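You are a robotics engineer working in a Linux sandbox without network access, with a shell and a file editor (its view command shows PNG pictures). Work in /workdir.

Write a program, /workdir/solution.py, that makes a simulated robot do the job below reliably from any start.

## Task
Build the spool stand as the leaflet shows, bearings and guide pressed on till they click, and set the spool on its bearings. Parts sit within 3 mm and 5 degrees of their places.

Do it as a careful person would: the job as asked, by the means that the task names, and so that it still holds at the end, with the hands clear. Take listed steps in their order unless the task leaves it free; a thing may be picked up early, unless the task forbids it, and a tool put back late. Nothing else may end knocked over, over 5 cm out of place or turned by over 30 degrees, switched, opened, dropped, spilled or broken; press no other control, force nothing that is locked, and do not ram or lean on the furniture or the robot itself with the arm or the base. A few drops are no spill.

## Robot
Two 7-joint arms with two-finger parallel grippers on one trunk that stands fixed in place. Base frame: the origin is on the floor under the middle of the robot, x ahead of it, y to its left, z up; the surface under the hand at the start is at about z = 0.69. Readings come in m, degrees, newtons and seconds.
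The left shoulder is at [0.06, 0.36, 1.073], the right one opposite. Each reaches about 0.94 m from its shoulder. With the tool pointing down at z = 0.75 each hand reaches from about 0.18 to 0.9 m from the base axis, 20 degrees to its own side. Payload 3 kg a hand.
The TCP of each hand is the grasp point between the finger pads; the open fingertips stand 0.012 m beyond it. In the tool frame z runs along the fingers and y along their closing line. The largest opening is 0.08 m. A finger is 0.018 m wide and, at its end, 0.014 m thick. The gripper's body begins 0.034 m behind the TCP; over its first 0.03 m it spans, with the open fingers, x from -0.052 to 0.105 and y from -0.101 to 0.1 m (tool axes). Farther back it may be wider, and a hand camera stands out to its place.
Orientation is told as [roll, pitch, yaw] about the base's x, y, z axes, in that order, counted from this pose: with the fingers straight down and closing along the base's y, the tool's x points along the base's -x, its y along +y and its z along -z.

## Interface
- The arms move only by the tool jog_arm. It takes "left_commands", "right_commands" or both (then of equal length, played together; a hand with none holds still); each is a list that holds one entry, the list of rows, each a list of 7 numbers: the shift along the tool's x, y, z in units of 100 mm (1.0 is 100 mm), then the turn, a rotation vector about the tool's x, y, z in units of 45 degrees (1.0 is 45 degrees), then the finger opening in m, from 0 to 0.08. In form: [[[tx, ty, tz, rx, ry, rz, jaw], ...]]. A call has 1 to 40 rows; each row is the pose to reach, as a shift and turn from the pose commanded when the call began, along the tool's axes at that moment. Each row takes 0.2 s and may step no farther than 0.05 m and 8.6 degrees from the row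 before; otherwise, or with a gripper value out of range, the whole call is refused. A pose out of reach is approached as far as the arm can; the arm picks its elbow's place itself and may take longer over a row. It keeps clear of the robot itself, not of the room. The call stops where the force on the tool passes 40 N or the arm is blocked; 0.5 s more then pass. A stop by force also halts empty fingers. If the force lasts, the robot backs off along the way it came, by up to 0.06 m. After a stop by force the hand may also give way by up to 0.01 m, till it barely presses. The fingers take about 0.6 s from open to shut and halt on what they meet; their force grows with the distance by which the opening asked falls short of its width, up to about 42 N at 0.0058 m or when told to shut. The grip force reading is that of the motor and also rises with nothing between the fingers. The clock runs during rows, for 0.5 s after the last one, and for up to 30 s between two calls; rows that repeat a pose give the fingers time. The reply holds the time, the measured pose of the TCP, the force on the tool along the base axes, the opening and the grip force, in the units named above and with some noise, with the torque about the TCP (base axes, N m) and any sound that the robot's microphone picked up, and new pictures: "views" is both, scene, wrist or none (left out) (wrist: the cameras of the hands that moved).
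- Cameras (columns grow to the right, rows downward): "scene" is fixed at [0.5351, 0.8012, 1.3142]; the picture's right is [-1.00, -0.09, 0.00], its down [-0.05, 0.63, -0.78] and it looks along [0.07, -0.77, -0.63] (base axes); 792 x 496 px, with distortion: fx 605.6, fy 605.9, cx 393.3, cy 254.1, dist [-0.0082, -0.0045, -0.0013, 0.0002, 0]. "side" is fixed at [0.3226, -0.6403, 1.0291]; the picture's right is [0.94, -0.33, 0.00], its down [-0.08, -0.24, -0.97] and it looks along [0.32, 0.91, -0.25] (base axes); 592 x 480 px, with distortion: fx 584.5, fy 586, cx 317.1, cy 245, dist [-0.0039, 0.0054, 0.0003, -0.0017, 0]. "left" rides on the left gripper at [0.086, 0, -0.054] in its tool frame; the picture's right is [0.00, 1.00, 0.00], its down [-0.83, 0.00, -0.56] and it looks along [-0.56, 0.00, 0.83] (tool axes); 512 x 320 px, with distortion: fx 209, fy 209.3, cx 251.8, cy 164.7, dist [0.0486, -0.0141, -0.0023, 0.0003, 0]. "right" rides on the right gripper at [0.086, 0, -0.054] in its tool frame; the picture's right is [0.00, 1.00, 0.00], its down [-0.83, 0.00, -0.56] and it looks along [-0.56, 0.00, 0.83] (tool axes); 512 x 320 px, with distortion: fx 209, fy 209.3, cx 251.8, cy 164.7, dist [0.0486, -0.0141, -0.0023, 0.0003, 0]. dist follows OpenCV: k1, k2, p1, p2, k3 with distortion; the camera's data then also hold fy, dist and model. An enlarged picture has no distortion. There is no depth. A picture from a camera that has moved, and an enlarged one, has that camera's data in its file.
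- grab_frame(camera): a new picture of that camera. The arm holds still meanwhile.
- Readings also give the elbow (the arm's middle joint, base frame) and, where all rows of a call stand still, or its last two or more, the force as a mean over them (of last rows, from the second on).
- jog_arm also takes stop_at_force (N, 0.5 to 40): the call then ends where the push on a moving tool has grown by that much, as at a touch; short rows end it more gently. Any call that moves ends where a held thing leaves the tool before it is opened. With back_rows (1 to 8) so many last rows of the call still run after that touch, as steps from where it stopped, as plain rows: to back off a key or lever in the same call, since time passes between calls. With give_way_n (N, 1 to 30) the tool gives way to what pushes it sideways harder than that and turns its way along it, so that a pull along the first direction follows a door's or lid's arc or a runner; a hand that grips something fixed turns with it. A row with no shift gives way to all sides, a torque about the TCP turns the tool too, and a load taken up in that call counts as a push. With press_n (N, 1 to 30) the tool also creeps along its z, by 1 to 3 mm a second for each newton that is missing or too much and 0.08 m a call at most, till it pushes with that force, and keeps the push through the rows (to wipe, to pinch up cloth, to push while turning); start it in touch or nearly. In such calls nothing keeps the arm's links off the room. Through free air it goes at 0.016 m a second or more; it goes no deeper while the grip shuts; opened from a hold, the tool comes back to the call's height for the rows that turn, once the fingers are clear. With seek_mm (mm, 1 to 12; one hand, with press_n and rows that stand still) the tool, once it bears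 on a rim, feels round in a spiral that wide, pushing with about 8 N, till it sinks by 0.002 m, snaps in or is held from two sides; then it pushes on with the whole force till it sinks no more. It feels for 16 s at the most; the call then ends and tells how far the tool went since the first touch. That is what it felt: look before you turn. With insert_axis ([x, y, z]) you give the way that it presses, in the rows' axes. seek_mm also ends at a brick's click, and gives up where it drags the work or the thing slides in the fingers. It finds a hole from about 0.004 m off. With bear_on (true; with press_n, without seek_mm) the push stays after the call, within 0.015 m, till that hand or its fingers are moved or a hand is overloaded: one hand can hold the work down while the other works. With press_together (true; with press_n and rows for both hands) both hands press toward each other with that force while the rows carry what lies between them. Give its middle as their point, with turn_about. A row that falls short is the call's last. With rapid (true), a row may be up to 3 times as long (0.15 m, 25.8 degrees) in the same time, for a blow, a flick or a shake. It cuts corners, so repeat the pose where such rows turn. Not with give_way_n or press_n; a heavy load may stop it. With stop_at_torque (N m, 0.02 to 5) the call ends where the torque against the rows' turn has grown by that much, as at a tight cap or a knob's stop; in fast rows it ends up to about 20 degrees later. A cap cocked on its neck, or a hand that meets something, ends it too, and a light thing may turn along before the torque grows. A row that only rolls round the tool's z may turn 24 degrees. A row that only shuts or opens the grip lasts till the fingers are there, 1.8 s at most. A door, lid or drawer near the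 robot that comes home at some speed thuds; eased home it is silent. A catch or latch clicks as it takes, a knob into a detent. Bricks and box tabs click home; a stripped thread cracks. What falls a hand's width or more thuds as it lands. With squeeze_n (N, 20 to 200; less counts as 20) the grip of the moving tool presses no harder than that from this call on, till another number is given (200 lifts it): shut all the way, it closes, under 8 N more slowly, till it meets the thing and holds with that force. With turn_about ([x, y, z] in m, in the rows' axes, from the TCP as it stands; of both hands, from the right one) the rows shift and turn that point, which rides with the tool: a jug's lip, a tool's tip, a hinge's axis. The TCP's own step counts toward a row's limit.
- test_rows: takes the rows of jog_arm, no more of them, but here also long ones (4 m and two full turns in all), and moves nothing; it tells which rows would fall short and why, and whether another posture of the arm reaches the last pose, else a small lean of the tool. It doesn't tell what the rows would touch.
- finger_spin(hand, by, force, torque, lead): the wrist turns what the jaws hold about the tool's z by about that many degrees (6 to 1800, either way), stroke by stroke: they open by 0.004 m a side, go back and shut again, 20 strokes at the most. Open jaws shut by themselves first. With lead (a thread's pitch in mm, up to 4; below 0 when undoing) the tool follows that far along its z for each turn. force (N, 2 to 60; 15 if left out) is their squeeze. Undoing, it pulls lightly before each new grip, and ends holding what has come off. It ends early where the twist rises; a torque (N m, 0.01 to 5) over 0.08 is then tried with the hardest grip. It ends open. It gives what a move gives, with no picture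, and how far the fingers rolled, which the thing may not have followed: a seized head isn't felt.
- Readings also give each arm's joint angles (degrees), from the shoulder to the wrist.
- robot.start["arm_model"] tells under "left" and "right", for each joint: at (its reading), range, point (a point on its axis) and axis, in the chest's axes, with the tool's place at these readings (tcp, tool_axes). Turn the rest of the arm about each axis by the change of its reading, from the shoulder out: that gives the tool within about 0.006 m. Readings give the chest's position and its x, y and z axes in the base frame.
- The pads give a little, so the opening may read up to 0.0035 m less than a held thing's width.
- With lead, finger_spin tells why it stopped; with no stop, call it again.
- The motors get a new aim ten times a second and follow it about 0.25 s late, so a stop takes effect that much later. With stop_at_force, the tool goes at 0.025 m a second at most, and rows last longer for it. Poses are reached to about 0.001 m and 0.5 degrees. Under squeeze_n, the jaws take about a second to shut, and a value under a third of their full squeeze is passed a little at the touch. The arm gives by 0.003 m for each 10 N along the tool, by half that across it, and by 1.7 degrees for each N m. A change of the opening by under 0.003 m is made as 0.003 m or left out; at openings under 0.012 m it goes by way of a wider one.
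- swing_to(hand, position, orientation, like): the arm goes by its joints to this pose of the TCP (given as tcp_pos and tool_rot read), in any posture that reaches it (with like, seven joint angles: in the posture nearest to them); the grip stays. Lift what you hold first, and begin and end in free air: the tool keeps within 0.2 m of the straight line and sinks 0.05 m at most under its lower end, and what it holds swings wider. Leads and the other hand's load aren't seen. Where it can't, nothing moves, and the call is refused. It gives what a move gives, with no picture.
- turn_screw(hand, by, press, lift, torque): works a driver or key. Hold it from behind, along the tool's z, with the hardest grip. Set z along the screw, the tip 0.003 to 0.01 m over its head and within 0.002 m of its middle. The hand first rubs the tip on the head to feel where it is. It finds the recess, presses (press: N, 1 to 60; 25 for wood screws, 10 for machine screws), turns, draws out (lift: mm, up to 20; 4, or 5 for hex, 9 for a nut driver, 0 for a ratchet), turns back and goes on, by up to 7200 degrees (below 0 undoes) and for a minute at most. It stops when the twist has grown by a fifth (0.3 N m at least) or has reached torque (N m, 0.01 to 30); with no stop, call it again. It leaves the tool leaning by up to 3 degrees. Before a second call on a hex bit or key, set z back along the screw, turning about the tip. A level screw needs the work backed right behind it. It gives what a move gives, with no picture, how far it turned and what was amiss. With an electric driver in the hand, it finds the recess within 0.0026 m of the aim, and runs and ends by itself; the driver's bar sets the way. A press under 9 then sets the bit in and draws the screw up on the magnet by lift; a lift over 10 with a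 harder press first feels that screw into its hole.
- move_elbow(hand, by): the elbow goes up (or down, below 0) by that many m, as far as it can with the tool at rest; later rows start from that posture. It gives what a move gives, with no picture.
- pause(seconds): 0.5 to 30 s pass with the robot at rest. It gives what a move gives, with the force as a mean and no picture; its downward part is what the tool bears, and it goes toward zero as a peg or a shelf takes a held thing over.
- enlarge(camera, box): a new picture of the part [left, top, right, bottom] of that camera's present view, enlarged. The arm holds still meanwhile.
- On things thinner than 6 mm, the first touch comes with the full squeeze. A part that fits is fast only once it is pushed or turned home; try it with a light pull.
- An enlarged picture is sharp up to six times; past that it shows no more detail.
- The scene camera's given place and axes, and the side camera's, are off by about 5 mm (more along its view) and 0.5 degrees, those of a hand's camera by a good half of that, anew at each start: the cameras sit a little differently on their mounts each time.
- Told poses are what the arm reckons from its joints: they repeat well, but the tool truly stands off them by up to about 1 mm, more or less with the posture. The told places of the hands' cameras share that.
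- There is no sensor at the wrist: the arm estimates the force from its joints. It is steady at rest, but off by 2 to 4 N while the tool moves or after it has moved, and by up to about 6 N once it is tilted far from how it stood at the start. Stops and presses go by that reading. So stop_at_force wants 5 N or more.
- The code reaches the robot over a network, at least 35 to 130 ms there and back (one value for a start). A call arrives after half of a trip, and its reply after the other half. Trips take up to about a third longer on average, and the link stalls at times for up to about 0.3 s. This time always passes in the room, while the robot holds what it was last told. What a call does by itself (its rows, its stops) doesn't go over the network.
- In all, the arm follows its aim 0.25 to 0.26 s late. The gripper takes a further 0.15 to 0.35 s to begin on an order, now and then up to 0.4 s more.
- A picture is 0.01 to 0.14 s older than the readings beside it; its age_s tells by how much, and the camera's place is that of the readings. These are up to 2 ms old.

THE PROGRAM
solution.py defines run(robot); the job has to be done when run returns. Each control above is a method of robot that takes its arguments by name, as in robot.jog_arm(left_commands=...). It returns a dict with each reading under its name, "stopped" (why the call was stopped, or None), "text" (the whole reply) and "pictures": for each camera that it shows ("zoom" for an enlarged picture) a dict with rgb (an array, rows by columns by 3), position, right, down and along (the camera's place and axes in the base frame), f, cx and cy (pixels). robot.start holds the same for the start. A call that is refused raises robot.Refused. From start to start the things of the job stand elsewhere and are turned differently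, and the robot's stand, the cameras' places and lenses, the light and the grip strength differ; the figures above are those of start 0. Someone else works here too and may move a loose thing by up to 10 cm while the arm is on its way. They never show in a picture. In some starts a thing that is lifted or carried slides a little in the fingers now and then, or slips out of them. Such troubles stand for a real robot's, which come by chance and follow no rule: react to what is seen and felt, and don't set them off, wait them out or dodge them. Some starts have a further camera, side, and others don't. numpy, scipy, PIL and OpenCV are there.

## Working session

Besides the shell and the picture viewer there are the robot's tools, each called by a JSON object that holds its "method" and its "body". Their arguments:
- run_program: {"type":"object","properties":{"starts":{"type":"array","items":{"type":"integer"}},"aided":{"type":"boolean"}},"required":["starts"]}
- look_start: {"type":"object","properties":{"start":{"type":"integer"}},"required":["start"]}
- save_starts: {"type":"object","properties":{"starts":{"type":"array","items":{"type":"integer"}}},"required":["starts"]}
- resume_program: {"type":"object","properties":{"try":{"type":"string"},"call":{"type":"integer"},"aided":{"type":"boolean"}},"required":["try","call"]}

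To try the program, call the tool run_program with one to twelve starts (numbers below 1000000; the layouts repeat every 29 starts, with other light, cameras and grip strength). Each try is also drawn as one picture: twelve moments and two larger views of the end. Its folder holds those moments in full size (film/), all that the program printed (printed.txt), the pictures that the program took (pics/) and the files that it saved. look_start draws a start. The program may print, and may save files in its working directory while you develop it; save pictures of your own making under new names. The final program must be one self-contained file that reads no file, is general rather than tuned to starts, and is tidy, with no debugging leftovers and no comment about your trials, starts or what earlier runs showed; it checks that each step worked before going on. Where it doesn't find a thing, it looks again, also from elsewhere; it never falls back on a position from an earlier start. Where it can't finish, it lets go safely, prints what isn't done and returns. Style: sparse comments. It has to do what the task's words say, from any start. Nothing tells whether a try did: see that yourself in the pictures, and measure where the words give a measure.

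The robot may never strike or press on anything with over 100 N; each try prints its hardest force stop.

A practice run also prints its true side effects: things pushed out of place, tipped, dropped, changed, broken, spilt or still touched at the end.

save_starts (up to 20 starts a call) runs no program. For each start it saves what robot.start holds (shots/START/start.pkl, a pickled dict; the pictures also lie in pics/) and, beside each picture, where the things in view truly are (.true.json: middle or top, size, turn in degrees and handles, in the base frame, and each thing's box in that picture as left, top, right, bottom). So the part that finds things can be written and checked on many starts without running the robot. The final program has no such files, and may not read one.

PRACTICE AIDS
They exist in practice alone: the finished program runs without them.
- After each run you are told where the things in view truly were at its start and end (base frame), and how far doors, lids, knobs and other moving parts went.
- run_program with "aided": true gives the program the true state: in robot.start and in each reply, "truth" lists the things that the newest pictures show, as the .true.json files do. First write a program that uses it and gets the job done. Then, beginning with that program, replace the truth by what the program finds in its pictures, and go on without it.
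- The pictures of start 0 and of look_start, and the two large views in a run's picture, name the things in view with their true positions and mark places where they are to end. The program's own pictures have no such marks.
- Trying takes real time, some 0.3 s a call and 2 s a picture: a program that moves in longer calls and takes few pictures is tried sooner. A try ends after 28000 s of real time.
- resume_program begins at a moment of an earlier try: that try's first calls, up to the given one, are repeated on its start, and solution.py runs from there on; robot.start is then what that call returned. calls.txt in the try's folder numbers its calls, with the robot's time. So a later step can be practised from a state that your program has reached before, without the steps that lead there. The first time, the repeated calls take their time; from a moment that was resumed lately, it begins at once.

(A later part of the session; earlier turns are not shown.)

```bash
cd /workdir; cat src/f_hands.py
```

```text
# ---------------------------------------------------------------- looking, reaching, picking, pressing

AGREEMENT = {"base": 0.35, "frame": 0.45, "bearing": 0.55, "guide": 0.3, "spool": 0.3}


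def round_grasps(middle, depth):
    """Grasps from all round on an upright cylinder, whose middle comes this far beyond the TCP."""
    return [hold(middle, yaw, lean) @ shift(0.0075 * np.sin(np.radians(lean)), 0, -depth)
            for lean in (0, 7, 14, 22, 30, 37) for yaw in range(0, 360, 15)]


def fit_bearing(picture, guess, spans, slack):
    """Like fit, after a search within these spans. The metal may look brighter or darker than the even seal."""
    offsets = grid(*spans, step=0.6 * MM)
    score = contrast(picture, BEARING, guess, offsets)
    if score.max() < 0.4:
        return guess, 0.0
    at, plain = guess @ shift(*offsets[score > score.max() - 0.04].mean(0)), copy.copy(picture)
    light = np.log(cv2.GaussianBlur(picture.rgb.mean(-1), None, 0.7) + 6)
    seal = np.median(picture.sample(picture.project(put(at, circle(0.0076, 24) @ [X, Y])), light))
    plain.rgb, plain.hidden = np.dstack([20 + 200 * abs(light - seal).clip(0, 0.9)] * 3), 0 * picture.hidden
    return fit(plain, BEARING, at, slack, 0.0015)


class Missing(Trouble):
    """A close look did not show a thing where it was expected."""


class NoRoom(Trouble):
    """A hand cannot get at a place."""


class Hands:
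    def __init__(self, robot):
        readings = dict(robot.start)
        self.arms = self.left, self.right = Arm(robot, "left", readings), Arm(robot, "right", readings)
        self.room = Room()

    def costs(self, arm, poses, jaw, skip=(), least=0.003):
        """Low for tool poses that are good to come down on: clear, well within reach and upright."""
        poses = np.array(poses)
        gaps = self.room.clearance(arm, [drawn_off(p, h) for h in (0, 0.025, 0.05) for p in poses], jaw, skip)
        gaps = gaps.reshape(3, -1).min(0)
        q, _, room = arm.solve(poses)
        cost = (180 - tilt_of(poses) + 0.02 * abs(q[:, 6] - arm.read("joint angles")[6])
                + 1.2 * (18 - room).clip(0) + 3000 * (0.013 - gaps).clip(0))
        return np.where(gaps < least, np.inf, cost)

    def best(self, arm, poses, jaw, skip=()):
        costs = self.costs(arm, poses, jaw, skip)
        if np.isinf(costs.min()):
            raise NoRoom(f"the {arm.name} hand has no room there")
        return int(costs.argmin())

    def detours(self, arm, track):
        """Bent versions of a track; first those that carry the load over bare table, well within its edges."""
        along = np.linspace(0, np.pi, len(track))
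        aside = np.cross(UP, unit((track[-1] - track[0])[:3, 3] * (1, 1, 0)))
        ways = np.array([track[:, :3, 3] + np.outer(a * np.sin(along) + b * np.sin(2 * along), aside)
                         for a, b in grid(0.2, 0.08, step=0.04)])
        room = 0.03 + np.ptp(CLOUDS[arm.load.kind], axis=0).max() / 2
        risk = ((room - self.room.distance(ways, self.room.things)).clip(0) + 3 * (room + 0.03 - inset(self.room.top, ways)).clip(0)
                + 3 * (np.linalg.norm((ways - arm.shoulder)[..., :2], axis=-1) - 0.76).clip(0))
        lengths = np.linalg.norm(np.diff(ways, axis=1), axis=-1)
        order = np.argsort((lengths * (1 + 60 * (risk[:, 1:] + risk[:, :-1]))).sum(1))
        return [np.array([pose(p[:3, :3], place) for p, place in zip(track, way)]) for way in ways[order[:2]]]

    def over_things(self, arm, track, jaw):
        """The track at heights that clear everything, or None. A load is kept low."""
        track, ends = track.copy(), track[[0, -1], 2, 3]
        heights, count = track[:, 2, 3], np.arange(len(track))
        if arm.load:
            heights[:] = TABLE + 0.02 - (track[:, 2, :3] @ arm.load.cloud.T).min(1)
        else:
            heights[:] = heights.clip(np.clip(ends[1], TABLE + 0.044, 0.9))
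        heights[[0, -1]] = heights[[0, -1]].clip(ends)
        while heights.max() < 1.14:
            heights[:] = (heights - 0.018 * abs(count - count[:, None])).max(1)
            low = self.room.clearance(arm, track, jaw, any_roll=True) < 0.011
            if not low.any():
                return track
            heights[low] += 0.012

    def travel(self, arm, target, jaw=None):
        straight, jaw = arm.track(target), arm.jaw if arm.load or jaw is None else jaw
        tracks = self.detours(arm, straight) + [straight] if arm.load else [straight]
        for track in (self.over_things(arm, track, max(arm.width, jaw)) for track in tracks):
            if track is not None:
                if jaw != arm.jaw:
                    arm.feel(track[0], step=0.03)
                    arm.jaw = jaw
                return arm.move(*track, target)
        raise NoRoom(f"the {arm.name} arm finds no clear way")

    def photo(self, arm, points=None, margin=0):
        picture = arm.photo(points, margin)
        for holder in self.arms:
            if holder.load:
                picture.hide(put(holder.pose, holder.load.cloud))
        return picture

    def see(self, arm, thing, reach=0.012):
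        """Corrects the pose of a resting thing from a close picture, and returns the picture."""
        shape, guess, least = SHAPES[thing.kind], thing.level, AGREEMENT[thing.kind]
        picture = self.photo(arm, shape.points(guess), reach + 0.004)
        hidden, askew = picture.hidden.copy(), thing.askew
        for part in thing.parts:
            picture.hide(put(guess, part.cloud))
        if thing.kind == "bearing":
            at, share = fit_bearing(picture, guess, (reach, reach, 0), (0.002, 0.002, 0, 0, 0, 0))
            if share < least:
                askew = True
                at, share = fit_bearing(picture, guess, (reach, reach, reach), (0.002, 0.002, 0.005, 15, 15, 0))
        elif askew:
            at, share = fit(picture, shape, guess, (0.003, 0.003, 0.003, 3, 3, 3), reach / 2)
        else:
            at, share = fit(picture, shape, guess, (reach / 2, reach / 2, MM * (thing.kind != "guide"), 0.4, 0.4, 4), reach)
        if share < least:
            raise Missing(f"the {thing.kind} is not where it was")
        thing.at, thing.askew, picture.hidden = at, askew, hidden
        return picture

    def examine(self, thing):
        """Finds a frame's or the guide's pose afresh from above, however it lies. Returns the picture."""
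        arm, middle = self.left, thing.cloud.mean(0)
        tools = [hold((*middle[:2], TABLE + 0.17), yaw) for yaw in range(0, 360, 30)]
        self.travel(arm, tools[self.best(arm, tools, OPEN)], OPEN)
        picture = self.photo(arm, grid(0.085, 0.085, 0, step=0.085) + middle)
        for other in self.room.things:
            for part in other.parts:
                picture.hide(put(other.at, part.cloud))
            if other.kind in (thing.kind, "leaflet") and other is not thing:
                picture.hide(other.cloud)
        at, share = any_pose(picture, thing.kind)
        if share < AGREEMENT[thing.kind]:
            raise Missing(f"the {thing.kind} is not to be made out")
        thing.at, thing.height = at, at[2, 3]
        return picture

    def see_load(self, arm):
        """Corrects the pose of what the hand holds. The pads keep it square to their closing line."""
        load, shape = arm.load, SHAPES[arm.load.kind]
        picture = arm.photo(shape.points(arm.pose @ load.at), 0.012)
        if load.kind == "bearing":
            square = turn("z", bearing_of(load.at[1, :3]))
            at, share = fit_bearing(picture, picture.hand @ load.at @ square, (0.0006, 0.006, 0.006), (MM, 0.003, 0.003, 4, 0, 0))
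            at = at @ inv(square)
        else:
            across = abs(load.at[1, :3])
            at, share = fit(picture, shape, picture.hand @ load.at, np.r_[0.003 - 0.002 * across, 1 + 2.5 * across], 0.007)
        if share < AGREEMENT[load.kind]:
            raise Trouble(f"the {load.kind} does not sit as it should in the {arm.name} hand")
        load.at = inv(picture.hand) @ at

    def lower(self, arm, target, force=10, step=0.004):
        """Goes down until it touches. Returns how far above the target the hand ends."""
        arm.feel(target, step=step, stop_at_force=force)
        return arm.pose[2, 3] - target[2, 3]

    def pick(self, arm, thing, grasps, jaw, widths):
        """Takes a thing by the best of these grasps (in the thing's axes) and lifts it."""
        for _ in range(2):
            grasp = grasps[self.best(arm, [thing.level @ g for g in grasps], jaw, [thing])]
            hover = thing.cloud[:, 2].max() + 0.03 - (thing.level @ grasp)[2, 3]
            self.travel(arm, drawn_off(thing.level @ grasp, hover), jaw)
            self.see(arm, thing)
            if np.isfinite(self.costs(arm, [thing.level @ grasp], jaw, [thing])):
                break
        else:
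            raise NoRoom(f"the {arm.name} hand has no room at the {thing.kind}")
        arm.move(drawn_off(thing.level @ grasp, hover - 0.008))
        if self.lower(arm, thing.level @ grasp) > 0.0025:
            raise Trouble(f"the fingers touched something on their way to the {thing.kind}")
        arm.take(thing.kind, thing.level, *widths)
        self.room.things.remove(thing)
        arm.feel(raised(arm.aim, 0.025), step=0.006)

    def hand_over(self, giver, taker, grasp, jaw, widths, release):
        self.see_load(giver)
        kind, at = giver.load.kind, giver.pose @ giver.load.at
        ready = at @ grasp @ shift(0, 0, -0.09)
        if apart(taker.aim, ready)[0] > 0.05:
            self.travel(taker, ready, jaw)
        taker.jaw = jaw
        taker.move(ready, at @ grasp @ shift(0, 0, -0.04))
        taker.feel(at @ grasp, step=0.005, stop_at_force=10)
        taker.take(kind, at, *widths)
        giver.grip(release)
        giver.move(giver.aim @ shift(0, 0, -0.09), step=0.02)

    def let_go(self, arm, jaw, rise=0.03):
        arm.grip(jaw)
        arm.feel(drawn_off(arm.aim, rise), step=0.01)

    def set_down(self, arm, places, skip=()):
        """Puts the load at the best of these poses."""
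        jaw, tools = min(arm.width + 0.016, OPEN), [at @ inv(arm.load.at) for at in places]
        k = self.best(arm, [raised(tool, 0.008) for tool in tools], jaw, skip)
        self.travel(arm, raised(tools[k], 0.02))
        self.lower(arm, raised(tools[k], -0.012), 6, 0.0015)
        self.room.things.append(Thing(arm.load.kind, places[k], tilt_of(places[k]) > 1))
        self.let_go(arm, jaw)

    def push_down(self, tool, force):
        """Pushes the left hand down to a pose with this force. Returns how far above it the hand stays."""
        beyond = 0.004 + force * 0.0006
        return self.lower(self.left, raised(tool, -beyond), force, MM) - beyond

    def press(self, top, yaws, jaw, force, thing):
        """Presses on a point of a thing with the fingertips."""
        arm, tools = self.left, [hold(top + UP * 0.012, yaw) for yaw in yaws]
        tool = tools[self.best(arm, tools, jaw, [thing])]
        self.travel(arm, raised(tool, 0.03), jaw)
        arm.move(raised(tool, 0.011), step=0.005)
        left_over = self.push_down(tool, force)
        arm.feel(raised(tool, 0.03), step=0.01)
        return left_over
```

```bash
cd /workdir; sed -n 1,250p src/h_job.py
```

```text
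# ---------------------------------------------------------------- finding the things and getting them ready

REST = {"left": hold((0.45, 0.5, 1.0), 0), "right": hold((0.42, -0.48, 1.02), 0)}
OVERVIEW = {"left": np.array([0.52, 0.24, 1.06]), "right": np.array([0.52, -0.12, 1.06])}
OTHER_VIEWS = ((0, 0, 0), (0, 0.08, 0), (0.04, -0.06, -0.02), (-0.03, 0.16, 0.02))
SPOTS = grid(0.25, 0.5, 0, step=0.01) + (0.65, 0.3, TABLE)
PINS = [np.array([x, PIN_Y, 0]) for x in (-PIN_X, PIN_X)]


def frame_grasps(s):
    """The three holds that stand a lying frame up: by its waist's edges, by one end, and by its faces from above."""
    return (facing(-s * X, -UP, (0, 0.010, 0.0095)), facing(-s * Y, -s * X, (s * 0.05, 0.004, 0)),
            facing(-s * X, -Y, (-s * 0.016, 0.0205, 0)))


def edge_grasps(x, y, yaws=(0, 180), leans=(0, 20, -20, 40)):
    """Grasps across a frame's plate, which may slope a little between the fingers."""
    return [shift(x, y, 0) @ turn("x", slope) @ hold((0, 0, 0), yaw, lean) @ shift(0, 0, -0.0095 - abs(slope) * 0.00012)
            for slope in (0, 17, -17) for yaw in yaws for lean in leans]


def rescue_grasps(kind):
    """Sets of grasps for a part that lies anyhow, each with its opening and a cost."""
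    if kind == "guide":
        def sets(lean, offset):
            grasp = shift(offset, 0, EYE) @ hold((0, 0, 0), 180, -lean)
            return [[turn("z", a) @ grasp @ flip for a in (b, b + 180) for flip in (np.eye(4), FLIP)] for b in (0, 90)]
        return [(grasps, 0.036, cost) for lean, offset, cost in ((48, 0.0095, 0), (90, 0.0075, 70), (0, 0, 70))
                for grasps in sets(lean, offset)]
    faces = [flat(x, y, 0, yaw) @ facing(X, -Y, (0, 0.003, 0)) @ flip for x, y in ((0, 0.01), (-0.048, 0.012), (0.048, 0.012))
             for yaw in range(0, 360, 30) for flip in (np.eye(4), FLIP)]
    waist, lobes = edge_grasps(0, 0.01), edge_grasps(-PIN_X, 0.025) + edge_grasps(PIN_X, 0.025)
    pins = [g for pin in PINS for g in round_grasps(pin + UP * 0.0095, 0.0085)]
    return [(waist + [OVER @ g for g in waist], 0.036, 0), (lobes + [OVER @ g for g in lobes], 0.066, 10), (pins, 0.036, 5),
            (faces, 0.04, 10)]


def bearing_gaps(picture, at):
    """For each pin of a frame at this pose, how far its bearing stands off its seat; None where there is none."""
    seats = [at @ shift(*pin + UP * BEARING_TOP) for pin in PINS]
    fits = [fit_bearing(picture, seat @ shift(0, 0, 0.003), (0.001, 0.001, 0.005), (0.0003, 0.0003, 0.002, 0, 0, 0)) for seat in seats]
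    return [(inv(seat) @ at)[2, 3] if share > AGREEMENT["bearing"] else None for seat, (at, share) in zip(seats, fits)]


class Bench(Hands):
    def __init__(self, robot):
        super().__init__(robot)
        self.built, self.fitted, self.views = {}, False, itertools.cycle(OTHER_VIEWS)

    @property
    def base(self):
        return self.room.one("base")

    def calibrate(self):
        for arm in self.arms:
            arm.move(hold(OVERVIEW[arm.name] + (0.04, 0, -0.02), 0, 15))
            arm.calibrate()

    def overview(self):
        offset, pictures = next(self.views), []
        for arm in self.arms:
            self.travel(arm, hold(OVERVIEW[arm.name] + offset, 0), OPEN)
        for arm in self.arms:
            pictures.append(self.photo(arm))
            white = white_point(pictures[-1])
            pictures[-1].rgb, arm.white = (pictures[-1].rgb / white).astype(np.float32), arm.white * white
        return Survey(pictures)

    def look_round(self, closely=False):
        """Finds all things afresh; closely, also such as have fallen."""
        room, survey = self.room, self.overview()
        away = [part.kind for part in (*self.built.values(), self.left.load) if part]
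        if room.top is None or survey.top.volume > room.top.volume:
            room.top = survey.top
        spools = [] if "spool" in away else survey.spool()
        cradles = room.all("cradle") or [Thing("cradle", raised(spool.level, TABLE - spool.height)) for spool in spools]
        things = spools + [survey.hide(thing) for thing in cradles] + (survey.leaflet() or room.all("leaflet"))
        bases = survey.base()
        for base in bases:
            self.orient(base)
            base.parts = self.built.values()
            for part in base.parts:
                survey.hide(Thing(part.kind, base.at @ part.at))
        things += bases + survey.frames(2 - away.count("frame"))
        boards = survey.board() or room.all("board")
        if "guide" not in away:
            things += survey.guide(bearing_of(boards[0].at[:3, 0]) if boards else -90)
        for board in boards:
            pegs = [board.at @ shift(x, 0, ON_PEG) for x in PEGS]
            things += [Thing("bearing", at) for at in pegs if room.distance(at[:3, 3], things) > 0.02] + [board]
        room.things = things
        for guide in room.all("guide"):
            try:
                self.see(min(self.arms, key=lambda arm: apart(arm.aim, guide.at)[0]), guide)
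            except Missing:
                guide.askew = True
        if closely:
            self.find_bearings()
        self.travel(self.right, REST["right"])
        for thing in sorted(room.all("frame", "guide"), key=lambda thing: thing.askew):
            if not self.left.load and (thing.askew or closely and thing.kind == "frame"):
                self.make_out(thing)

    def orient(self, base):
        """Tells the base's two ends apart."""
        picture, fits = self.photo(self.right if self.left.load else self.left, BASE.points(base.at), 0.015), []
        for at in (base.level, base.level @ FLIP):
            fits.append(fit(picture, BASE, at, (0.005, 0.005, 0, 0, 0, 3), 0.008))
        base.at = max(fits, key=lambda f: f[1])[0]

    def find_bearings(self):
        """Adds the bearings that lie about, from enlarged pictures of the whole table."""
        room = self.room
        for x, y in itertools.product((0.54, 0.68, 0.82), (-0.12, 0.12, 0.36, 0.6)):
            spots = grid(0.075, 0.125, 0, step=MM) + (x, y, TABLE + 0.012)
            picture = self.photo(self.left, spots[::50], 0.012)
            for thing in room.all("leaflet"):
                picture.hide(thing.cloud)
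            for frame, pin in itertools.product(room.all("frame"), PINS):
                picture.hide(put(frame.at, drum(0.004, 0.011, 0.019) + pin))
            spots = spots[picture.shows(picture.project(spots), 10) & (inset(room.top, spots) > 0)]
            score = contrast(picture, BEARING, np.eye(4), spots) if len(spots) else np.zeros(1)
            while score.max() > 0.5:
                spot = spots[score.argmax()]
                score[np.linalg.norm(spots - spot, axis=1) < 0.012] = 0
                for kinds, height in ((["base"], BASE_HEIGHT), (["frame"], PLATE), (["board"], BOARD_HEIGHT), ([], 0)):
                    place = picture.on_level(picture.project(spot), TABLE + height + BEARING_HEIGHT)
                    if room.distance(place, room.all(*kinds)) < 0.006:
                        break
                if room.distance(place, room.all("bearing")) > 0.006:
                    room.things.append(Thing("bearing", shift(*place)))

    def make_out(self, thing):
        """Examines a part, and tells whether it is askew. A frame that hides its bearings lies on them."""
        picture = self.examine(thing)
        if thing.kind == "guide":
            thing.askew = tilt_of(thing.at) > 6
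            return
        if put(inv(thing.at), picture.camera[:3, 3])[2] < 0:
            thing.at = thing.at @ OVER
        thing.height = TABLE + PLATE / 2
        thing.askew = tilt_of(thing.at) > 4 or thing.place[2] > thing.height + 0.004
        if thing.askew and self.fitted and bearing_gaps(picture, thing.at) == [None, None]:
            thing.at = thing.at @ OVER

    def shortfall(self, spots, edge, reach, *keep_off):
        """By how much spots lack the room from the table's edge, the nearness and the distances from things."""
        lack = (edge - inset(self.room.top, spots)).clip(0)
        lack += (np.linalg.norm((spots - self.left.shoulder)[:, :2], axis=1) - reach).clip(0)
        return lack + sum((far - self.room.distance(spots, things)).clip(0) for far, things in keep_off)

    def workplaces(self):
        spots = SPOTS[SPOTS[:, 1] < 0.33]
        lack = self.shortfall(spots, 0.11, 0.68, (0.19, self.room.all("spool", "leaflet", "guide")), (0.14, self.room.all("board")))
        return spots[lack < lack.min() + 0.003]

    def base_way(self):
        """Where the base will be on its way to the nearest place to work on it."""
        base, goals = self.base, self.workplaces()
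        way = min((goals - base.place) * (1, 1, 0), key=np.linalg.norm) * (not self.built)
        return [Thing("base", shift(*way * t) @ base.at) for t in np.linspace(0, 1, 6)]

    def put_away(self, arm):
        """Sets down what the hand holds: the spool in its cradle, else on a free spot, as near its proper way up as it can."""
        load = arm.load
        if load.kind == "spool":
            cradle = self.room.one("cradle")
            places = [cradle.at @ flat(0, 0, CRADLED, yaw) @ turn("y", roll) for yaw in (0, 180) for roll in range(0, 360, 10)]
            return self.set_down(arm, places, [cradle])
        lack = self.shortfall(SPOTS, 0.095, 0.68, (0.19, self.base_way()), (0.13, self.room.things))
        spot = SPOTS[(lack + 0.01 * np.linalg.norm(SPOTS - self.base.place, axis=1)).argmin()]
        slopes = [turn(axis, angle * sign) for angle in (35, 50) for axis in "xy" for sign in (1, -1)]
        for stance in [np.eye(4), *(slopes if load.kind == "frame" else ()), pose((arm.pose @ load.at)[:3, :3])]:
            cloud = put(stance, CLOUDS[load.kind])
            places = [flat(*spot, yaw) @ shift(*-cloud.mean(0)[:2], -cloud[:, 2].min()) @ stance for yaw in range(0, 360, 15)]
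            if load.kind == "frame" and tilt_of(stance) < 1:
                places = [at for at in places if arm.solve([at @ frame_grasps(s)[0] for s in (-1, 1)])[2].min() > 22] or places
            with contextlib.suppress(NoRoom):
                return self.set_down(arm, places)
        raise NoRoom(f"there is no room to set the {load.kind} down")

    def move_aside(self, thing):
        """Picks up a frame or the guide by any grasp and puts it on a free spot."""
        arm, sets = self.left, rescue_grasps(thing.kind)
        grasps, jaw, _ = min(sets, key=lambda s: self.costs(arm, [thing.level @ g for g in s[0]], s[1], [thing]).min() + s[2])
        self.pick(arm, thing, grasps, jaw, (0.004, jaw - 0.008))
        self.put_away(arm)
        moved = self.room.things[-1]
        if thing.askew or moved.askew:
            self.make_out(moved)
        return moved

    def waist_grasps(self, frame, s):
        if tilt_of(frame.level) < 90:
            return [frame_grasps(s)[0]]
        return [OVER @ g for g in edge_grasps(0, 0.01, [90 + 90 * s], [0])]

    def clear_frames(self):
        """Moves the frames aside that are in the base's way or hard to get at."""
        for frame in sorted(self.room.all("frame"), key=lambda frame: (-frame.place[2] * frame.askew, -frame.place[1])):
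            for _ in range(2):
                cost = max(self.costs(self.left, [frame.level @ g for g in self.waist_grasps(frame, s)], 0.036, [frame]).min()
                           for s in (-1, 1))
                propped = frame.askew and tilt_of(frame.at) < 150
                if propped or cost > 12 or self.room.distance(frame.cloud, self.base_way()).min() < 0.06:
                    frame = self.move_aside(frame)
                if not propped:
                    break

    def place_base(self):
        arm = self.left
        for _ in range(6):
            base, goals = self.base, self.workplaces()
            if self.built or np.linalg.norm((goals - base.place)[:, :2], axis=1).min() < 0.025:
                return
            hook, way = plan_tow(self.room, arm, goals)
            self.travel(arm, raised(base.level @ hook, 0.025), OPEN)
            self.see(arm, base)
            arm.move(raised(base.level @ hook, 0.004), step=0.008)
            if self.lower(arm, raised(base.level @ hook, -0.007), 6, MM) > 0.006:
                raise Trouble("the finger missed the base's slot")
            arm.feel(shift(*way) @ arm.aim, step=0.005, stop_at_force=18)
            arm.feel(raised(arm.aim, 0.03), step=0.01)
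            self.look_round(self.fitted)
        raise Trouble("the base does not come within reach")

    def recover(self, keep_load):
        for arm in self.arms:
            if arm.load:
                arm.feel(raised(arm.aim, 0.02), step=0.005)
            elif arm.aim[2, 3] < 0.95:
                arm.grip(min(OPEN, arm.width + 0.012))
                arm.feel(arm.aim @ shift(0, 0, -0.06), step=0.015)
        if self.right.load:
            self.travel(self.left, REST["left"])
            self.put_away(self.right)
        self.travel(self.right, REST["right"])
        if self.left.load and not keep_load:
            self.put_away(self.left)
        self.look_round(closely=not self.left.load)


# ---------------------------------------------------------------- the job

FRAME_FOOT = facing(X, Y, (0, 0, 0))
FRAME_MEETING, SPOOL_MEETING = hold((0.70, 0.24, 0.84), 260, -45), flat(0.66, 0.08, 0.9, 90)
TRIES = 9
```

```bash
cd /workdir; sed -n 250,480p src/h_job.py; cat dev/hooks.py dev/x_run.py dev/x_drop.py dev/brief.sh
```

```text
def spool_grasp(lean):
    return turn("y", lean / 2) @ hold((0, 0, 0.054), 0, lean / 2)


class Job(Bench):
    def fetch_bearing(self):
        """Takes the nearest bearing; first those that are not on a peg."""
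        for bearing in sorted(self.room.all("bearing"), key=lambda b: (abs(b.height - PEG_LEVEL) < 1e-6, -b.place[1])):
            grasps = round_grasps(-0.0035 * UP, 0.008 if abs(bearing.height - PEG_LEVEL) < 1e-6 else 0.0098)
            try:
                return self.pick(self.left, bearing, grasps, 0.04, (0.017, 0.024))
            except NoRoom:
                continue
            except Missing:
                self.room.things.remove(bearing)
        raise Trouble("no loose bearing is to be had")

    def set_bearing(self, frame, pin):
        """After a miss it tries further along the camera's view, where the picture tells least."""
        arm = self.left

        def tool(yaw, height, along=0):
            at = frame.level @ flat(*pin + UP * (PIN_TOP + BEARING_HEIGHT + height), yaw) @ inv(arm.load.at)
            return shift(*heading(bearing_of(at[:3, 0])) * along) @ at

        yaw = 30 * self.best(arm, [tool(yaw, 0) for yaw in range(0, 360, 30)], 0.034, [frame])
        self.travel(arm, tool(yaw, 0.012))
        for along in (0, 0.0012, -0.0012, 0.0024, -0.0024):
            self.see_load(arm)
            self.see(arm, frame)
            arm.move(tool(yaw, 0.002, along), step=0.003)
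            if self.lower(arm, tool(yaw, -0.006, along), 8, MM) < 0.0035:
                return self.let_go(arm, 0.034, 0.015)
            arm.move(tool(yaw, 0.012), step=0.004)
        raise Trouble("the bearing does not go onto its pin")

    def fit_bearings(self, frame):
        arm = self.left
        for _ in range(3):
            tools = [raised(frame.level @ frame_grasps(s)[0], 0.05) for s in (-1, 1)]
            self.travel(arm, tools[self.best(arm, tools, OPEN)], OPEN)
            gaps = bearing_gaps(self.see(arm, frame), frame.at)
            if all(gap is not None and gap < 0.0012 for gap in gaps):
                return
            for pin, gap in zip(PINS, gaps):
                if gap is None:
                    self.fetch_bearing()
                    self.set_bearing(frame, pin)
                if gap is None or gap >= 0.0012:
                    self.press(put(frame.level, pin + UP * BEARING_TOP), range(0, 360, 30), 0.012, 34, frame)
        raise Trouble("the bearings do not go home")

    def insert(self, hole, foot, corner, pitch, beyond):
        """Corner first: it dips into the hole and is drawn beyond the hole's corner, where the part is stood up.

        Returns how deep the part then goes under a light push."""
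        arm, sign = self.left, np.sign(corner)

        def tool(dx, dy, z, roll=0, tip=0):
            tilt = turn("x", -sign[1] * roll) @ turn("y", sign[0] * tip)
            at = shift(*corner + np.array([sign[0] * dx, sign[1] * dy, z]) * MM) @ tilt @ shift(*-corner)
            return self.base.level @ hole @ at @ inv(arm.load.at @ foot)

        arm.move(tool(-2.5, -2.5, 5, 12, pitch), step=0.004)
        path = [tool(-2.5, -2.5, -1.3, 12, pitch)]
        for t in np.linspace(0, 1, 7):
            path.append(tool(*beyond, -2.2 - 2.3 * t, 12 * (1 - t), min(pitch, max(4, 12 * (1 - t)))))
        path += [tool(*beyond, -4.5 - 1.5 * t, 0, 4 * (1 - t)) for t in np.linspace(0, 1, 4)]
        arm.feel(*path, step=MM)
        return 0.008 - self.lower(arm, tool(beyond[0] - 0.5, beyond[1] - 0.5, -8), 8, MM)

    def fetch_frame(self, seat):
        """Fits a frame's bearings and passes it from hand to hand till the left one holds it upright."""
        left, right = self.arms
        if not self.room.all("frame"):
            raise Trouble("no loose frame is in sight")
        frame = min(self.room.all("frame"), key=lambda frame: (not frame.askew, frame.place[1]))
        if not frame.askew:
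            self.fit_bearings(frame)
        self.fitted = True
        s = min((-1, 1), key=lambda s: self.costs(left, [raised(seat @ frame_grasps(s)[2], 0.005)], 0.03, [self.base])[0])
        waist, end, faces = frame_grasps(s)
        if tilt_of(frame.level) > 90:
            waist, end = (OVER @ grasp for grasp in frame_grasps(-s)[:2])
        self.pick(left, frame, self.waist_grasps(frame, s), 0.036, (0.015, 0.025))
        self.travel(left, FRAME_MEETING @ inv(waist) @ inv(left.load.at))
        self.hand_over(left, right, end, 0.03, (0.004, 0.011), 0.036)
        right.move(FRAME_MEETING @ inv(faces) @ inv(right.load.at))
        self.hand_over(right, left, faces, 0.03, (0.004, 0.011), 0.03)
        self.travel(right, REST["right"])

    def stand_frame(self, hole):
        arm = self.left
        if not arm.load:
            self.clear_frames()
            self.place_base()
            self.fetch_frame(self.base.level @ hole @ inv(FRAME_FOOT))
        for _ in range(3):
            self.travel(arm, self.base.level @ raised(hole, 0.016) @ inv(arm.load.at @ FRAME_FOOT))
            self.see_load(arm)
            self.see(arm, self.base)
            if self.insert(hole, FRAME_FOOT, np.array([np.sign(arm.load.at[0, 0]) * 0.06, 0.004, 0]), 4, (2.4, 1.5)) > 0.0045:
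                return self.let_go(arm, 0.022, 0.045)
        raise Trouble("the frame does not go into its slot")

    def build_side(self, side):
        hole = flat(SLOT_X, side * SLOT_Y, 0, 90 - 90 * side)
        if side not in self.built:
            self.stand_frame(hole)
            self.built[side] = Thing("frame", raised(hole, -SLOT_DEPTH) @ inv(FRAME_FOOT))
        self.see(self.left, self.base)
        yaw = bearing_of(self.base.at[:3, 0])
        if abs(self.press(put(self.base.level @ hole, UP * (0.02 - SLOT_DEPTH)), (yaw, yaw + 180), 0, 15, self.base)) > 0.002:
            del self.built[side]
            raise Trouble("the frame does not sit in its slot")
        self.fitted = False

    def feel_foot(self, beside):
        """The camera sees the held guide edge-on; a touch on the base tells how far along that view its foot is."""
        arm = self.left
        self.travel(arm, self.base.level @ raised(beside, 0.016) @ inv(arm.load.at))
        self.see_load(arm)
        self.see(arm, self.base)
        tool = self.base.level @ beside @ inv(arm.load.at)
        longer = self.lower(arm, raised(tool, -0.012), 6, MM) - 0.012
        view = arm.load.place - arm.mount[:3, 3]
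        arm.load.at = shift(*view * longer / -(tool[2, :3] @ view)) @ arm.load.at
        arm.feel(raised(arm.aim, 0.006), step=0.004)

    def stand_guide(self):
        arm = self.left
        if not arm.load:
            guide = self.room.one("guide")
            for _ in range(3):
                guide = self.move_aside(guide) if guide.askew else guide
            grasps = [hold((0, 0, 0.062), yaw, lean) for yaw in (90, -90) for lean in range(0, 41, 5)]
            self.pick(arm, guide, grasps, 0.034, (0.006, 0.013))
        holes = [flat(SOCKET_X, 0, 0, yaw) for yaw in (0, 180)]
        hole = holes[self.best(arm, [self.base.level @ hole @ inv(arm.load.at) for hole in holes], 0.03, [self.base])]
        toward = np.sign(inv(self.base.level @ hole)[:3, :3] @ (arm.shoulder - self.base.place))
        for _ in range(4):
            self.feel_foot(hole @ shift(0, -0.016 * toward[1], 0))
            depth = self.insert(hole, np.eye(4), toward * (0.005, 0.005, 0), 12, (1.6, 1.6))
            if depth > 0.0025:
                self.push_down(raised(arm.aim, depth - SOCKET_DEPTH), 34)
                return self.let_go(arm, 0.03, 0.04)
        raise Trouble("the guide does not go into its socket")

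    def plant_guide(self):
        arm = self.left
        if "guide" not in self.built:
            arm.sounds = ""
            self.stand_guide()
            self.built["guide"] = Thing("guide", shift(SOCKET_X, 0, -SOCKET_DEPTH))
        if "snap" not in arm.sounds:
            top = put(self.base.level, (SOCKET_X, 0, EYE + 0.011 - SOCKET_DEPTH))
            if abs(self.press(top, range(0, 360, 30), 0, 38, self.base)) > 0.002:
                del self.built["guide"]
                raise Trouble("the guide does not click home")

    def fetch_spool(self):
        left, right = self.arms
        spool, widths = self.room.one("spool"), (0.04, 0.05)
        grasps = [spool_grasp(lean) @ flip for lean in range(-50, 51, 5) for flip in (np.eye(4), FLIP)]
        if self.costs(left, [spool.level @ g for g in grasps], OPEN, [spool]).min() < 60:
            return self.pick(left, spool, grasps, OPEN, widths)
        self.travel(left, REST["left"])
        self.pick(right, spool, grasps, OPEN, widths)
        self.travel(right, SPOOL_MEETING @ turn("y", -50) @ spool_grasp(0))
        at = right.pose @ right.load.at
        wanted = pose(SPOOL_MEETING[:3, :3], at[:3, 3]) @ turn("y", 50) @ spool_grasp(0) @ FLIP
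        self.hand_over(right, left, inv(at) @ wanted, OPEN, widths, OPEN)
        self.travel(right, REST["right"])

    def load_spool(self):
        """One flange first, which pushes its frame upright, as the frames can lean inward."""
        arm = self.left
        if not arm.load:
            self.fetch_spool()
        seats = [flat(SLOT_X, 0, SPOOL_HEIGHT, yaw) @ turn("y", roll) for yaw in (0, 180) for roll in range(-180, 180, 10)]
        seat = seats[self.best(arm, [self.base.level @ at @ inv(arm.load.at) for at in seats], OPEN, [self.base])]

        def tool(side, out, up, roll=0):
            pivot = np.array([SLOT_X, side * 0.023, 0.025])
            tilt = shift(*pivot + (0, side * out * MM, up * MM)) @ turn("x", -side * roll) @ shift(*-pivot)
            return self.base.level @ tilt @ seat @ inv(arm.load.at)

        views = [tool(side, 130, 20) @ shift(0.04, 0, 0) for side in (1, -1)]
        views.sort(key=lambda view: self.costs(arm, [view], arm.width)[0] + 100 * apart(view, arm.aim)[0])
        for side in (1, -1, 1):
            self.travel(arm, views[0])
            self.see(arm, self.base)
            self.see_load(arm)
            self.travel(arm, tool(side, -4, 30, 12))
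            arm.feel(tool(side, -4, 7.5, 12), tool(side, 3.5, 7.5, 12), tool(side, 3.5, 7.5), tool(side, 0.5, 5), step=0.0015)
            if self.lower(arm, tool(side, 0.3, -7), 7, MM) < 0.011:
                self.let_go(arm, OPEN, 0.05)
                spool = Thing("spool", self.base.level @ seat)
                self.room.things.append(spool)
                return
            arm.feel(tool(side, 0, 40), step=0.005)
        raise Trouble("the spool does not go between the frames")

    def work(self):
        steps = [("looking round", lambda: (self.calibrate(), self.look_round())),
                 ("the first frame", lambda: self.build_side(1)), ("the second frame", lambda: self.build_side(-1)),
                 ("the guide", self.plant_guide), ("the spool", self.load_spool)]
        for name, step in steps:
            trouble = None
            for _ in range(TRIES):
                try:
                    if trouble:
                        load = self.left.load
                        self.recover(isinstance(trouble, Missing) and load and load.kind != "bearing")
                    step()
                    break
                except Trouble as why:
                    trouble = why
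                    print(f"{name}: {why}")
                    if DEV_STOP(why): return
            else:
                return
        self.travel(self.left, REST["left"])


# ---- development hooks
import pickle, time as _time
np.set_printoptions(precision=2, suppress=True, linewidth=200)
_log = open('log.txt', 'w'); _n = [0]; _calls=[0]
def log(*a):
    print(f'[{_calls[0]}]', *a, file=_log); _log.flush()
def P(p):
    return f'{np.round(p[:3,3]*1000,2)} rpy{np.round(Rotation.from_matrix(p[:3,:3]).as_euler("xyz",degrees=True),2)}'
_fit = fit
def fit(picture, shape, guess, slack, reach, *a, **k):
    pictures = [picture]
    at, share = _fit(picture, shape, guess, slack, reach, *a, **k)
    _n[0] += 1
    for j, p in enumerate(pictures):
        im = p.rgb[:, :, ::-1].clip(0, 255).astype(np.uint8).copy()
        pt = shape.seen_from(put(inv(at), p.camera[:3, 3]))[0]
        for u in p.project(put(at, pt)):
            if abs(u).max() < 5000: cv2.circle(im, tuple(np.round(u).astype(int)), 1, (0, 255, 0), -1)
        cv2.putText(im, f'{share:.2f}', (440, 15), 0, 0.5, (0, 255, 255))
        cv2.imwrite(f'fit{_n[0]:03d}_{j}.jpg', im)
    d = untwist(inv(guess) @ at)
    log(f'fit{_n[0]}', shape.colour, f'share {share:.2f}', P(at), 'moved', d[:3] * 1000, np.degrees(d[3:]))
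    pickle.dump(([dict(vars(p), rgb=p.rgb.clip(0,255).astype(np.uint8)) for p in pictures], guess, slack, reach, at), open(f'fit{_n[0]:03d}.pkl', 'wb'))
    return at, share
class Spy:
    def __init__(s, robot): s.robot, s.start, s.Refused = robot, robot.start, robot.Refused; s.truth = list(robot.start.get('truth', []))
    def __getattr__(s, name):
        def call(**k):
            r = getattr(s.robot, name)(**k); _calls[0] += 1
            if r.get('truth'): s.truth = r['truth']
            if name not in ('enlarge', 'grab_frame', 'test_rows'):
                h = k.get('hand') or ('left' if 'left_commands' in k else 'right')
                extra = [l for l in r['text'].split('\n') if not l.startswith(('time', 'left_', 'right_', 'chest','stops so far')) and 'joints allow' not in l]
                log('   ', name[:3], h[0], f"t={r['time']}", np.array(r[h + '_tcp_pos']) * 1000, np.array(r[h + '_tool_rot']), 'F', np.array(r[h + '_ft_force']), 'w', r[h + '_gripper_width'], 'q', np.array(r[h + '_joint angles']).astype(int)[[2, 3, 6]], *(['HEARD', {a: b for a, b in r.items() if 'heard' in a or 'sound' in a}] if 'heard' in r['text'] else []),
                    {a: b for a, b in k.items() if 'commands' not in a} or '', ' | '.join(extra).replace('the force on the tool changed by as much as was asked; the commanded pose now lies on the row\'s line, as far along as the tool got','touch')[:300])
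            return r
        return call
def truth(robot, name):
    return [t for t in robot.start['truth'] if name in t['name']]
def tframe(t):
    return flat(*t['centre'][:2], 0.694, t['yaw']) @ shift(0, -0.025, 0)
def tool(point, yaw, lean=0):
    return flat(*point, yaw) @ turn('y', lean) @ DOWN
def snap(arm, name, points=None, margin=0.01):
    p = arm.photo(points, margin); cv2.imwrite(name + '.png', p.rgb[:, :, ::-1].clip(0, 255).astype(np.uint8)); return p
def settle(arm, target, tol=0.15 * MM):
    for _ in range(5):
        e = target[:3, 3] - arm.pose[:3, 3]
        if np.linalg.norm(e) < tol: break
        arm.move(shift(*e) @ arm.aim)
def resumed(robot, n):
    robot = Spy(robot); s = pickle.load(open(f'/workdir/shots/{n}/start.pkl', 'rb'))
    robot.start = {**s, **{k: v for k, v in robot.start.items() if k != 'pictures'}}
    return robot

def _traced(cls, name):
    f = getattr(cls, name)
    def g(self, *a, **k):
        log('>>', name, *[getattr(x, 'kind', getattr(x, 'name', '')) or (x if isinstance(x, (int, float)) else '') for x in a])
        if name in _SAVE: save_state(self)
        try: r = f(self, *a, **k)
        except Trouble as e: log('!!', name, e); raise
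        if name == 'look_round': log('ROOM', *[f'{t.kind}{np.round(t.place*1000).astype(int)}{bearing_of(t.at[:3,0]):.0f}' + (f'/tilt{tilt_of(t.at):.0f}' if t.askew else '') for t in self.room.things if t.kind not in ('cradle','leaflet','board') and abs(t.height-PEG_LEVEL)>1e-6])
        if name == 'make_out': log('<< make_out', a[0].kind, P(a[0].at), a[0].askew, f'tilt {tilt_of(a[0].at):.0f}')
        if name in ('press', 'lower', 'insert'): log('<<', name, round(float(r) * 1000, 2))
        return r
    setattr(cls, name, g)
for _name in 'look_round move_aside put_away make_out place_base fit_bearings fetch_bearing set_bearing insert build_side plant_guide load_spool press lower pick hand_over set_down see_load recover feel_foot find_bearings fetch_frame'.split(): _traced(Job, _name)
_SAVE = 'move_aside place_base fit_bearings set_bearing build_side plant_guide load_spool hand_over recover feel_foot insert look_round'.split()
_gaps = bearing_gaps
def bearing_gaps(*a):
    r = _gaps(*a); log('<< gaps', [x if x is None else round(float(x) * 1000, 2) for x in r]); return r
_quiet = [False]
_any = any_pose
def any_pose(picture, kind):
    global fit
    keep, fit = fit, _fit
    t = _time.time(); at, share = _any(picture, kind); fit = keep
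    _n[0] += 1; log(f'any{_n[0]}', kind, f'share {share:.2f} {_time.time()-t:.1f}s')
    pickle.dump(([dict(vars(picture), rgb=picture.rgb.clip(0,255).astype(np.uint8))], kind, None, None, at), open(f'any{_n[0]:03d}.pkl', 'wb'))
    im = picture.rgb[:, :, ::-1].clip(0, 255).astype(np.uint8).copy(); im[picture.hidden > 0] //= 2
    if at is not None:
        for u in picture.project(put(at, SHAPES[kind].seen_from(put(inv(at), picture.camera[:3, 3]))[0])): cv2.circle(im, tuple(np.round(u).astype(int)), 1, (0, 255, 0), -1)
    cv2.putText(im, f'{share:.2f}', (440, 15), 0, 0.5, (0, 255, 255)); cv2.imwrite(f'any{_n[0]:03d}.jpg', im)
    return at, share
def _dump(t): return t and (t.kind, t.at, t.askew, t.height)
def _undump(d):
    if d: t = Thing(*d[:3]); t.height = d[3]; return t
def save_state(j):
    pics = {a.name: dict(j.left.robot.start['pictures'][a.name], rgb=None) for a in j.arms}
    pickle.dump(dict(pics=pics, top=j.room.top, fitted=j.fitted, things=[_dump(t) for t in j.room.things], built={k: _dump(t) for k, t in j.built.items()}, readings={k: v for k, v in j.left.readings.items() if k not in ('pictures', 'truth')},
        arms=[dict(mount=a.mount, white=a.white, aim=a.aim, jaw=a.jaw, held=getattr(a, 'held', 0), load=_dump(a.load)) for a in j.arms]), open(f'state{_calls[0]:03d}.pkl', 'wb'))
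def restore(robot, run, call):
    st = pickle.load(open(f'/workdir/runs/{run}/state{call:03d}.pkl', 'rb')); robot = Spy(robot); _calls[0] = call
    robot.start = {**st['readings'], **robot.start, 'pictures': {k: dict(p, rgb=np.zeros((320, 512, 3))) for k, p in st['pics'].items()}}
    j = Job(robot); j.room.top, j.fitted = st['top'], st['fitted']; j.room.things = [_undump(t) for t in st['things']]; j.built.update({k: _undump(t) for k, t in st['built'].items()})
    for b in j.room.all('base'): b.parts = j.built.values()
    for a, d in zip(j.arms, st['arms']): a.__dict__.update(d, load=_undump(d['load']))
    return j
_play = Arm.play
def play(self, path, **o):
    r = _play(self, path, **o)
    d = self.pose[:3, 3] - self.aim[:3, 3]
    if np.linalg.norm(d) > 0.0015: log('      off', np.round(d * 1000, 1), round(apart(self.aim, self.pose)[1], 1))
    return r
Arm.play = play

_tr=[0]
def DEV_STOP(why):
    _tr[0]+=1; return _tr[0]>6
def run(robot):
    robot=Spy(robot)
    Job(robot).work()

# forced drops (practice only): DROPS[kind] = (how many, most rows after the grip)
_rng = np.random.default_rng(int(_time.time()))
_left = {k: v[0] for k, v in DROPS.items()}; _rows = {}
_take = Arm.take
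def take(self, kind, *a):
    _take(self, kind, *a)
    if not _rows.get('kind') == kind or _rows['n'] is None:
        _rows.update(kind=kind, n=int(_rng.integers(3, DROPS[kind][1])) if _left.get(kind, 0) > 0 and _rng.random() < DROPS[kind][2] else None)
Arm.take = take
_play2 = Arm.play
def play2(self, path, **o):
    if self.load and _rows.get('n') is not None and self.load.kind == _rows['kind']:
        if _rows['n'] < len(path):
            n, kind = max(1, _rows['n']), self.load.kind; _rows['n'] = None; _left[kind] -= 1
            path = path[:n + 4][-999:]; head, path = path[:max(0, len(path) - 20)], path[max(0, len(path) - 20):]
            if head: _play2(self, head)
            back = inv(self.aim); steps = [untwist(back @ p) for p in path]
            rows = [[*map(float, s[:3] * 10), *map(float, np.degrees(s[3:]) / 45), 0.0 if k < len(steps) - 4 else min(0.08, self.held + 0.016)] for k, s in enumerate(steps)]
            rows[-1][6] = min(0.08, self.held + 0.016)
            reply = self.robot.jog_arm(**{self.name + '_commands': [rows + rows[-1:] * 3]}); self.readings.update(reply)
            self.aim, self.load, self.jaw = (self.pose if reply['stopped'] else path[-1]), None, rows[-1][6]
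            log('FORCED DROP', kind, P(self.pose))
            raise Trouble(f'forced drop of the {kind}')
        _rows['n'] -= len(path)
    return _play2(self, path, **o)
Arm.play = play2
_lg = Job.let_go
def _let_go(self, *a): _rows['n'] = None; return _lg(self, *a)
Job.let_go = _let_go
_tr=[0]; TRIES = 14
def DEV_STOP(why):
    _tr[0] += 'forced' not in str(why) and 'slipped' not in str(why); return _tr[0] > 3
def run(robot):
    Job(Spy(robot)).work()
#!/bin/bash
# brief.sh rundir [from call] [to call]
d=${1:-$(ls -dt /workdir/runs/* | head -1)}
sed 's/  */ /g' $d/log.txt | awk -v a=${2:-0} -v b=${3:-9999} '{n=substr($1,2)+0; if(n>=a&&n<=b)print}' | sed "s/{'stop_at_force': \([0-9]*\)}/S\1/" | cut -c1-${4:-170}
```

```bash
cd /workdir; grep -E '>>|!!|<<|ROOM|any[0-9]|slipped|thud' runs/028_start6/log.txt | grep -v 'lower' | sed 's/  */ /g' | cut -c1-200 | head -130
```

```text
[10] >> look_round
[17] ROOM spool[ 696 -185 766]-27 base[709 27 706]-171 frame[480 169 694]-104 frame[666 155 694]18 guide[ 560 -191 694]-89
[17] >> build_side 1
[17] >> move_aside frame
[17] >> pick left frame 0.036 
[24] >> put_away left
[24] >> set_down left 
[28] >> move_aside frame
[28] >> pick left frame 0.036 
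[31] !! pick the frame is not where it was
[31] !! move_aside the frame is not where it was
[31] !! build_side the frame is not where it was
[31] >> recover 
[34] >> look_round
[42] >> find_bearings
[56] >> make_out frame
[58] any29 frame share 1.00 1.0s
[58] << make_out frame [613.12 420.01 694.28] rpy[ -0.57 -0.06 -89.89] False tilt 1
[58] >> make_out frame
[60] any30 frame share 0.97 1.1s
[60] << make_out frame [621.84 207. 693.59] rpy[ 0.62 0.28 18.75] False tilt 1
[60] ROOM spool[ 696 -185 766]-27 base[709 28 706]-171 frame[613 420 694]-90 frame[622 207 694]19 guide[ 560 -191 694]-88
[60] >> build_side 1
[60] >> move_aside frame
[60] >> pick left frame 0.036 
[67] >> put_away left
[67] >> set_down left 
[71] >> place_base
[79] >> look_round False
[86] ROOM spool[ 697 -185 766]-27 base[636 207 706]-175 frame[611 418 694]-90 frame[709 596 694]60 guide[ 560 -191 694]-89
[86] >> fetch_frame 
[86] >> fit_bearings frame
[88] << gaps [None, None]
[88] >> fetch_bearing
[88] >> pick left bearing 0.04 
[95] >> set_bearing frame 
[96] !! set_bearing the bearing slipped out of the left hand
[96] !! fit_bearings the bearing slipped out of the left hand
[96] !! fetch_frame the bearing slipped out of the left hand
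[96] !! build_side the bearing slipped out of the left hand
[96] >> recover False
[99] >> look_round
[108] >> find_bearings
[121] >> make_out frame
[123] any61 frame share 1.00 1.2s
[123] << make_out frame [613.27 419.96 694.47] rpy[ -0.73 0.1 -89.74] False tilt 1
[123] >> make_out frame
[125] any62 frame share 0.96 1.4s
[125] << make_out frame [711.46 597.75 693.75] rpy[ 0.59 0.16 60.14] False tilt 1
[125] ROOM spool[ 696 -185 766]-27 base[635 207 706]-175 frame[613 420 694]-90 frame[711 598 694]60 guide[ 560 -192 694]-87
[125] >> build_side 1
[125] >> place_base
[125] >> fetch_frame 
[125] >> fit_bearings frame
[127] << gaps [None, None]
[127] >> fetch_bearing
[127] >> pick left bearing 0.04 
[131] !! pick the bearing is not where it was
[131] >> pick left bearing 0.04 
[137] >> set_bearing frame 
[139] >> see_load left
[145] >> press 0.012 34 frame
[150] << press -0.1
[150] >> fetch_bearing
[150] >> pick left bearing 0.04 
[157] >> set_bearing frame 
[158] >> see_load left
[164] >> press 0.012 34 frame
[169] << press 0.0
[172] << gaps [-0.91, -0.53]
[172] >> pick left frame 0.036 
[180] !! pick the frame slipped out of the left hand
[180] !! fetch_frame the frame slipped out of the left hand
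[180] !! build_side the frame slipped out of the left hand
[180] >> recover False
[183] >> look_round
[190] >> find_bearings
[203] >> make_out frame
[206] any87 frame share 0.96 1.5s
[206] << make_out frame [711.53 597.48 693.62] rpy[ 0.28 0.31 60.08] False tilt 0
[206] >> make_out frame
[208] any88 frame share 0.69 1.5s
[208] << gaps [None, None]
[208] << make_out frame [594.77 451.38 779.54] rpy[ -39.54 -70.59 -138.9 ] True tilt 75
[208] ROOM spool[ 696 -185 766]-27 base[635 207 706]-175 frame[712 597 694]60 frame[595 451 780]-139/tilt75 guide[ 559 -191 694]-89 bearing[581 28 697]0
[208] >> build_side 1
[208] >> move_aside frame
[208] >> pick left frame 0.04 
[211] !! pick the frame is not where it was
[211] !! move_aside the frame is not where it was
[211] !! build_side the frame is not where it was
[211] >> recover 
[214] >> look_round
[222] >> find_bearings
[236] >> make_out frame
[238] any103 frame share 0.46 1.2s
[238] << gaps [None, None]
[238] << make_out frame [648.95 557.54 774.51] rpy[168.7 -67.47 160.5 ] True tilt 112
[238] >> make_out frame
[240] any104 frame share 0.97 1.7s
[240] << make_out frame [614.51 420.1 694.74] rpy[ -1.18 -0.17 -90.1 ] False tilt 1
[240] ROOM spool[ 696 -185 766]-27 base[635 207 706]-175 frame[649 558 775]161/tilt112 frame[615 420 695]-90 guide[ 559 -191 694]-88 bearing[578 31 701]0
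[240] >> build_side 1
[240] >> move_aside frame
[240] >> pick left frame 0.04 
[243] !! pick the frame is not where it was
[243] !! move_aside the frame is not where it was
[243] !! build_side the frame is not where it was
[243] >> recover 
[246] >> look_round
[254] >> find_bearings
[268] >> make_out frame
[270] any119 frame share 0.98 1.0s
[270] << make_out frame [711.59 597.2 693.63] rpy[ 0.74 0.32 60.08] False tilt 1
[270] >> make_out frame
[272] any120 frame share 0.97 1.0s
[272] << make_out frame [614.46 420.08 694.62] rpy[ -1.25 -0.21 -90.14] False tilt 1
[272] ROOM spool[ 695 -183 766]-27 base[636 207 706]-175 frame[712 597 694]60 frame[614 420 695]-90 guide[ 560 -191 694]-89 bearing[579 31 701]0
[272] >> build_side 1
[272] >> place_base
[272] >> fetch_frame 
[272] >> fit_bearings frame
[274] << gaps [-0.22, -1.03]
[274] >> pick left frame 0.036 
[283] >> hand_over left right 0.03 0.036
[283] >> see_load left
[294] >> hand_over right left 0.03 0.03
[294] >> see_load right
[303] >> see_load left
[305] >> insert 4 
```

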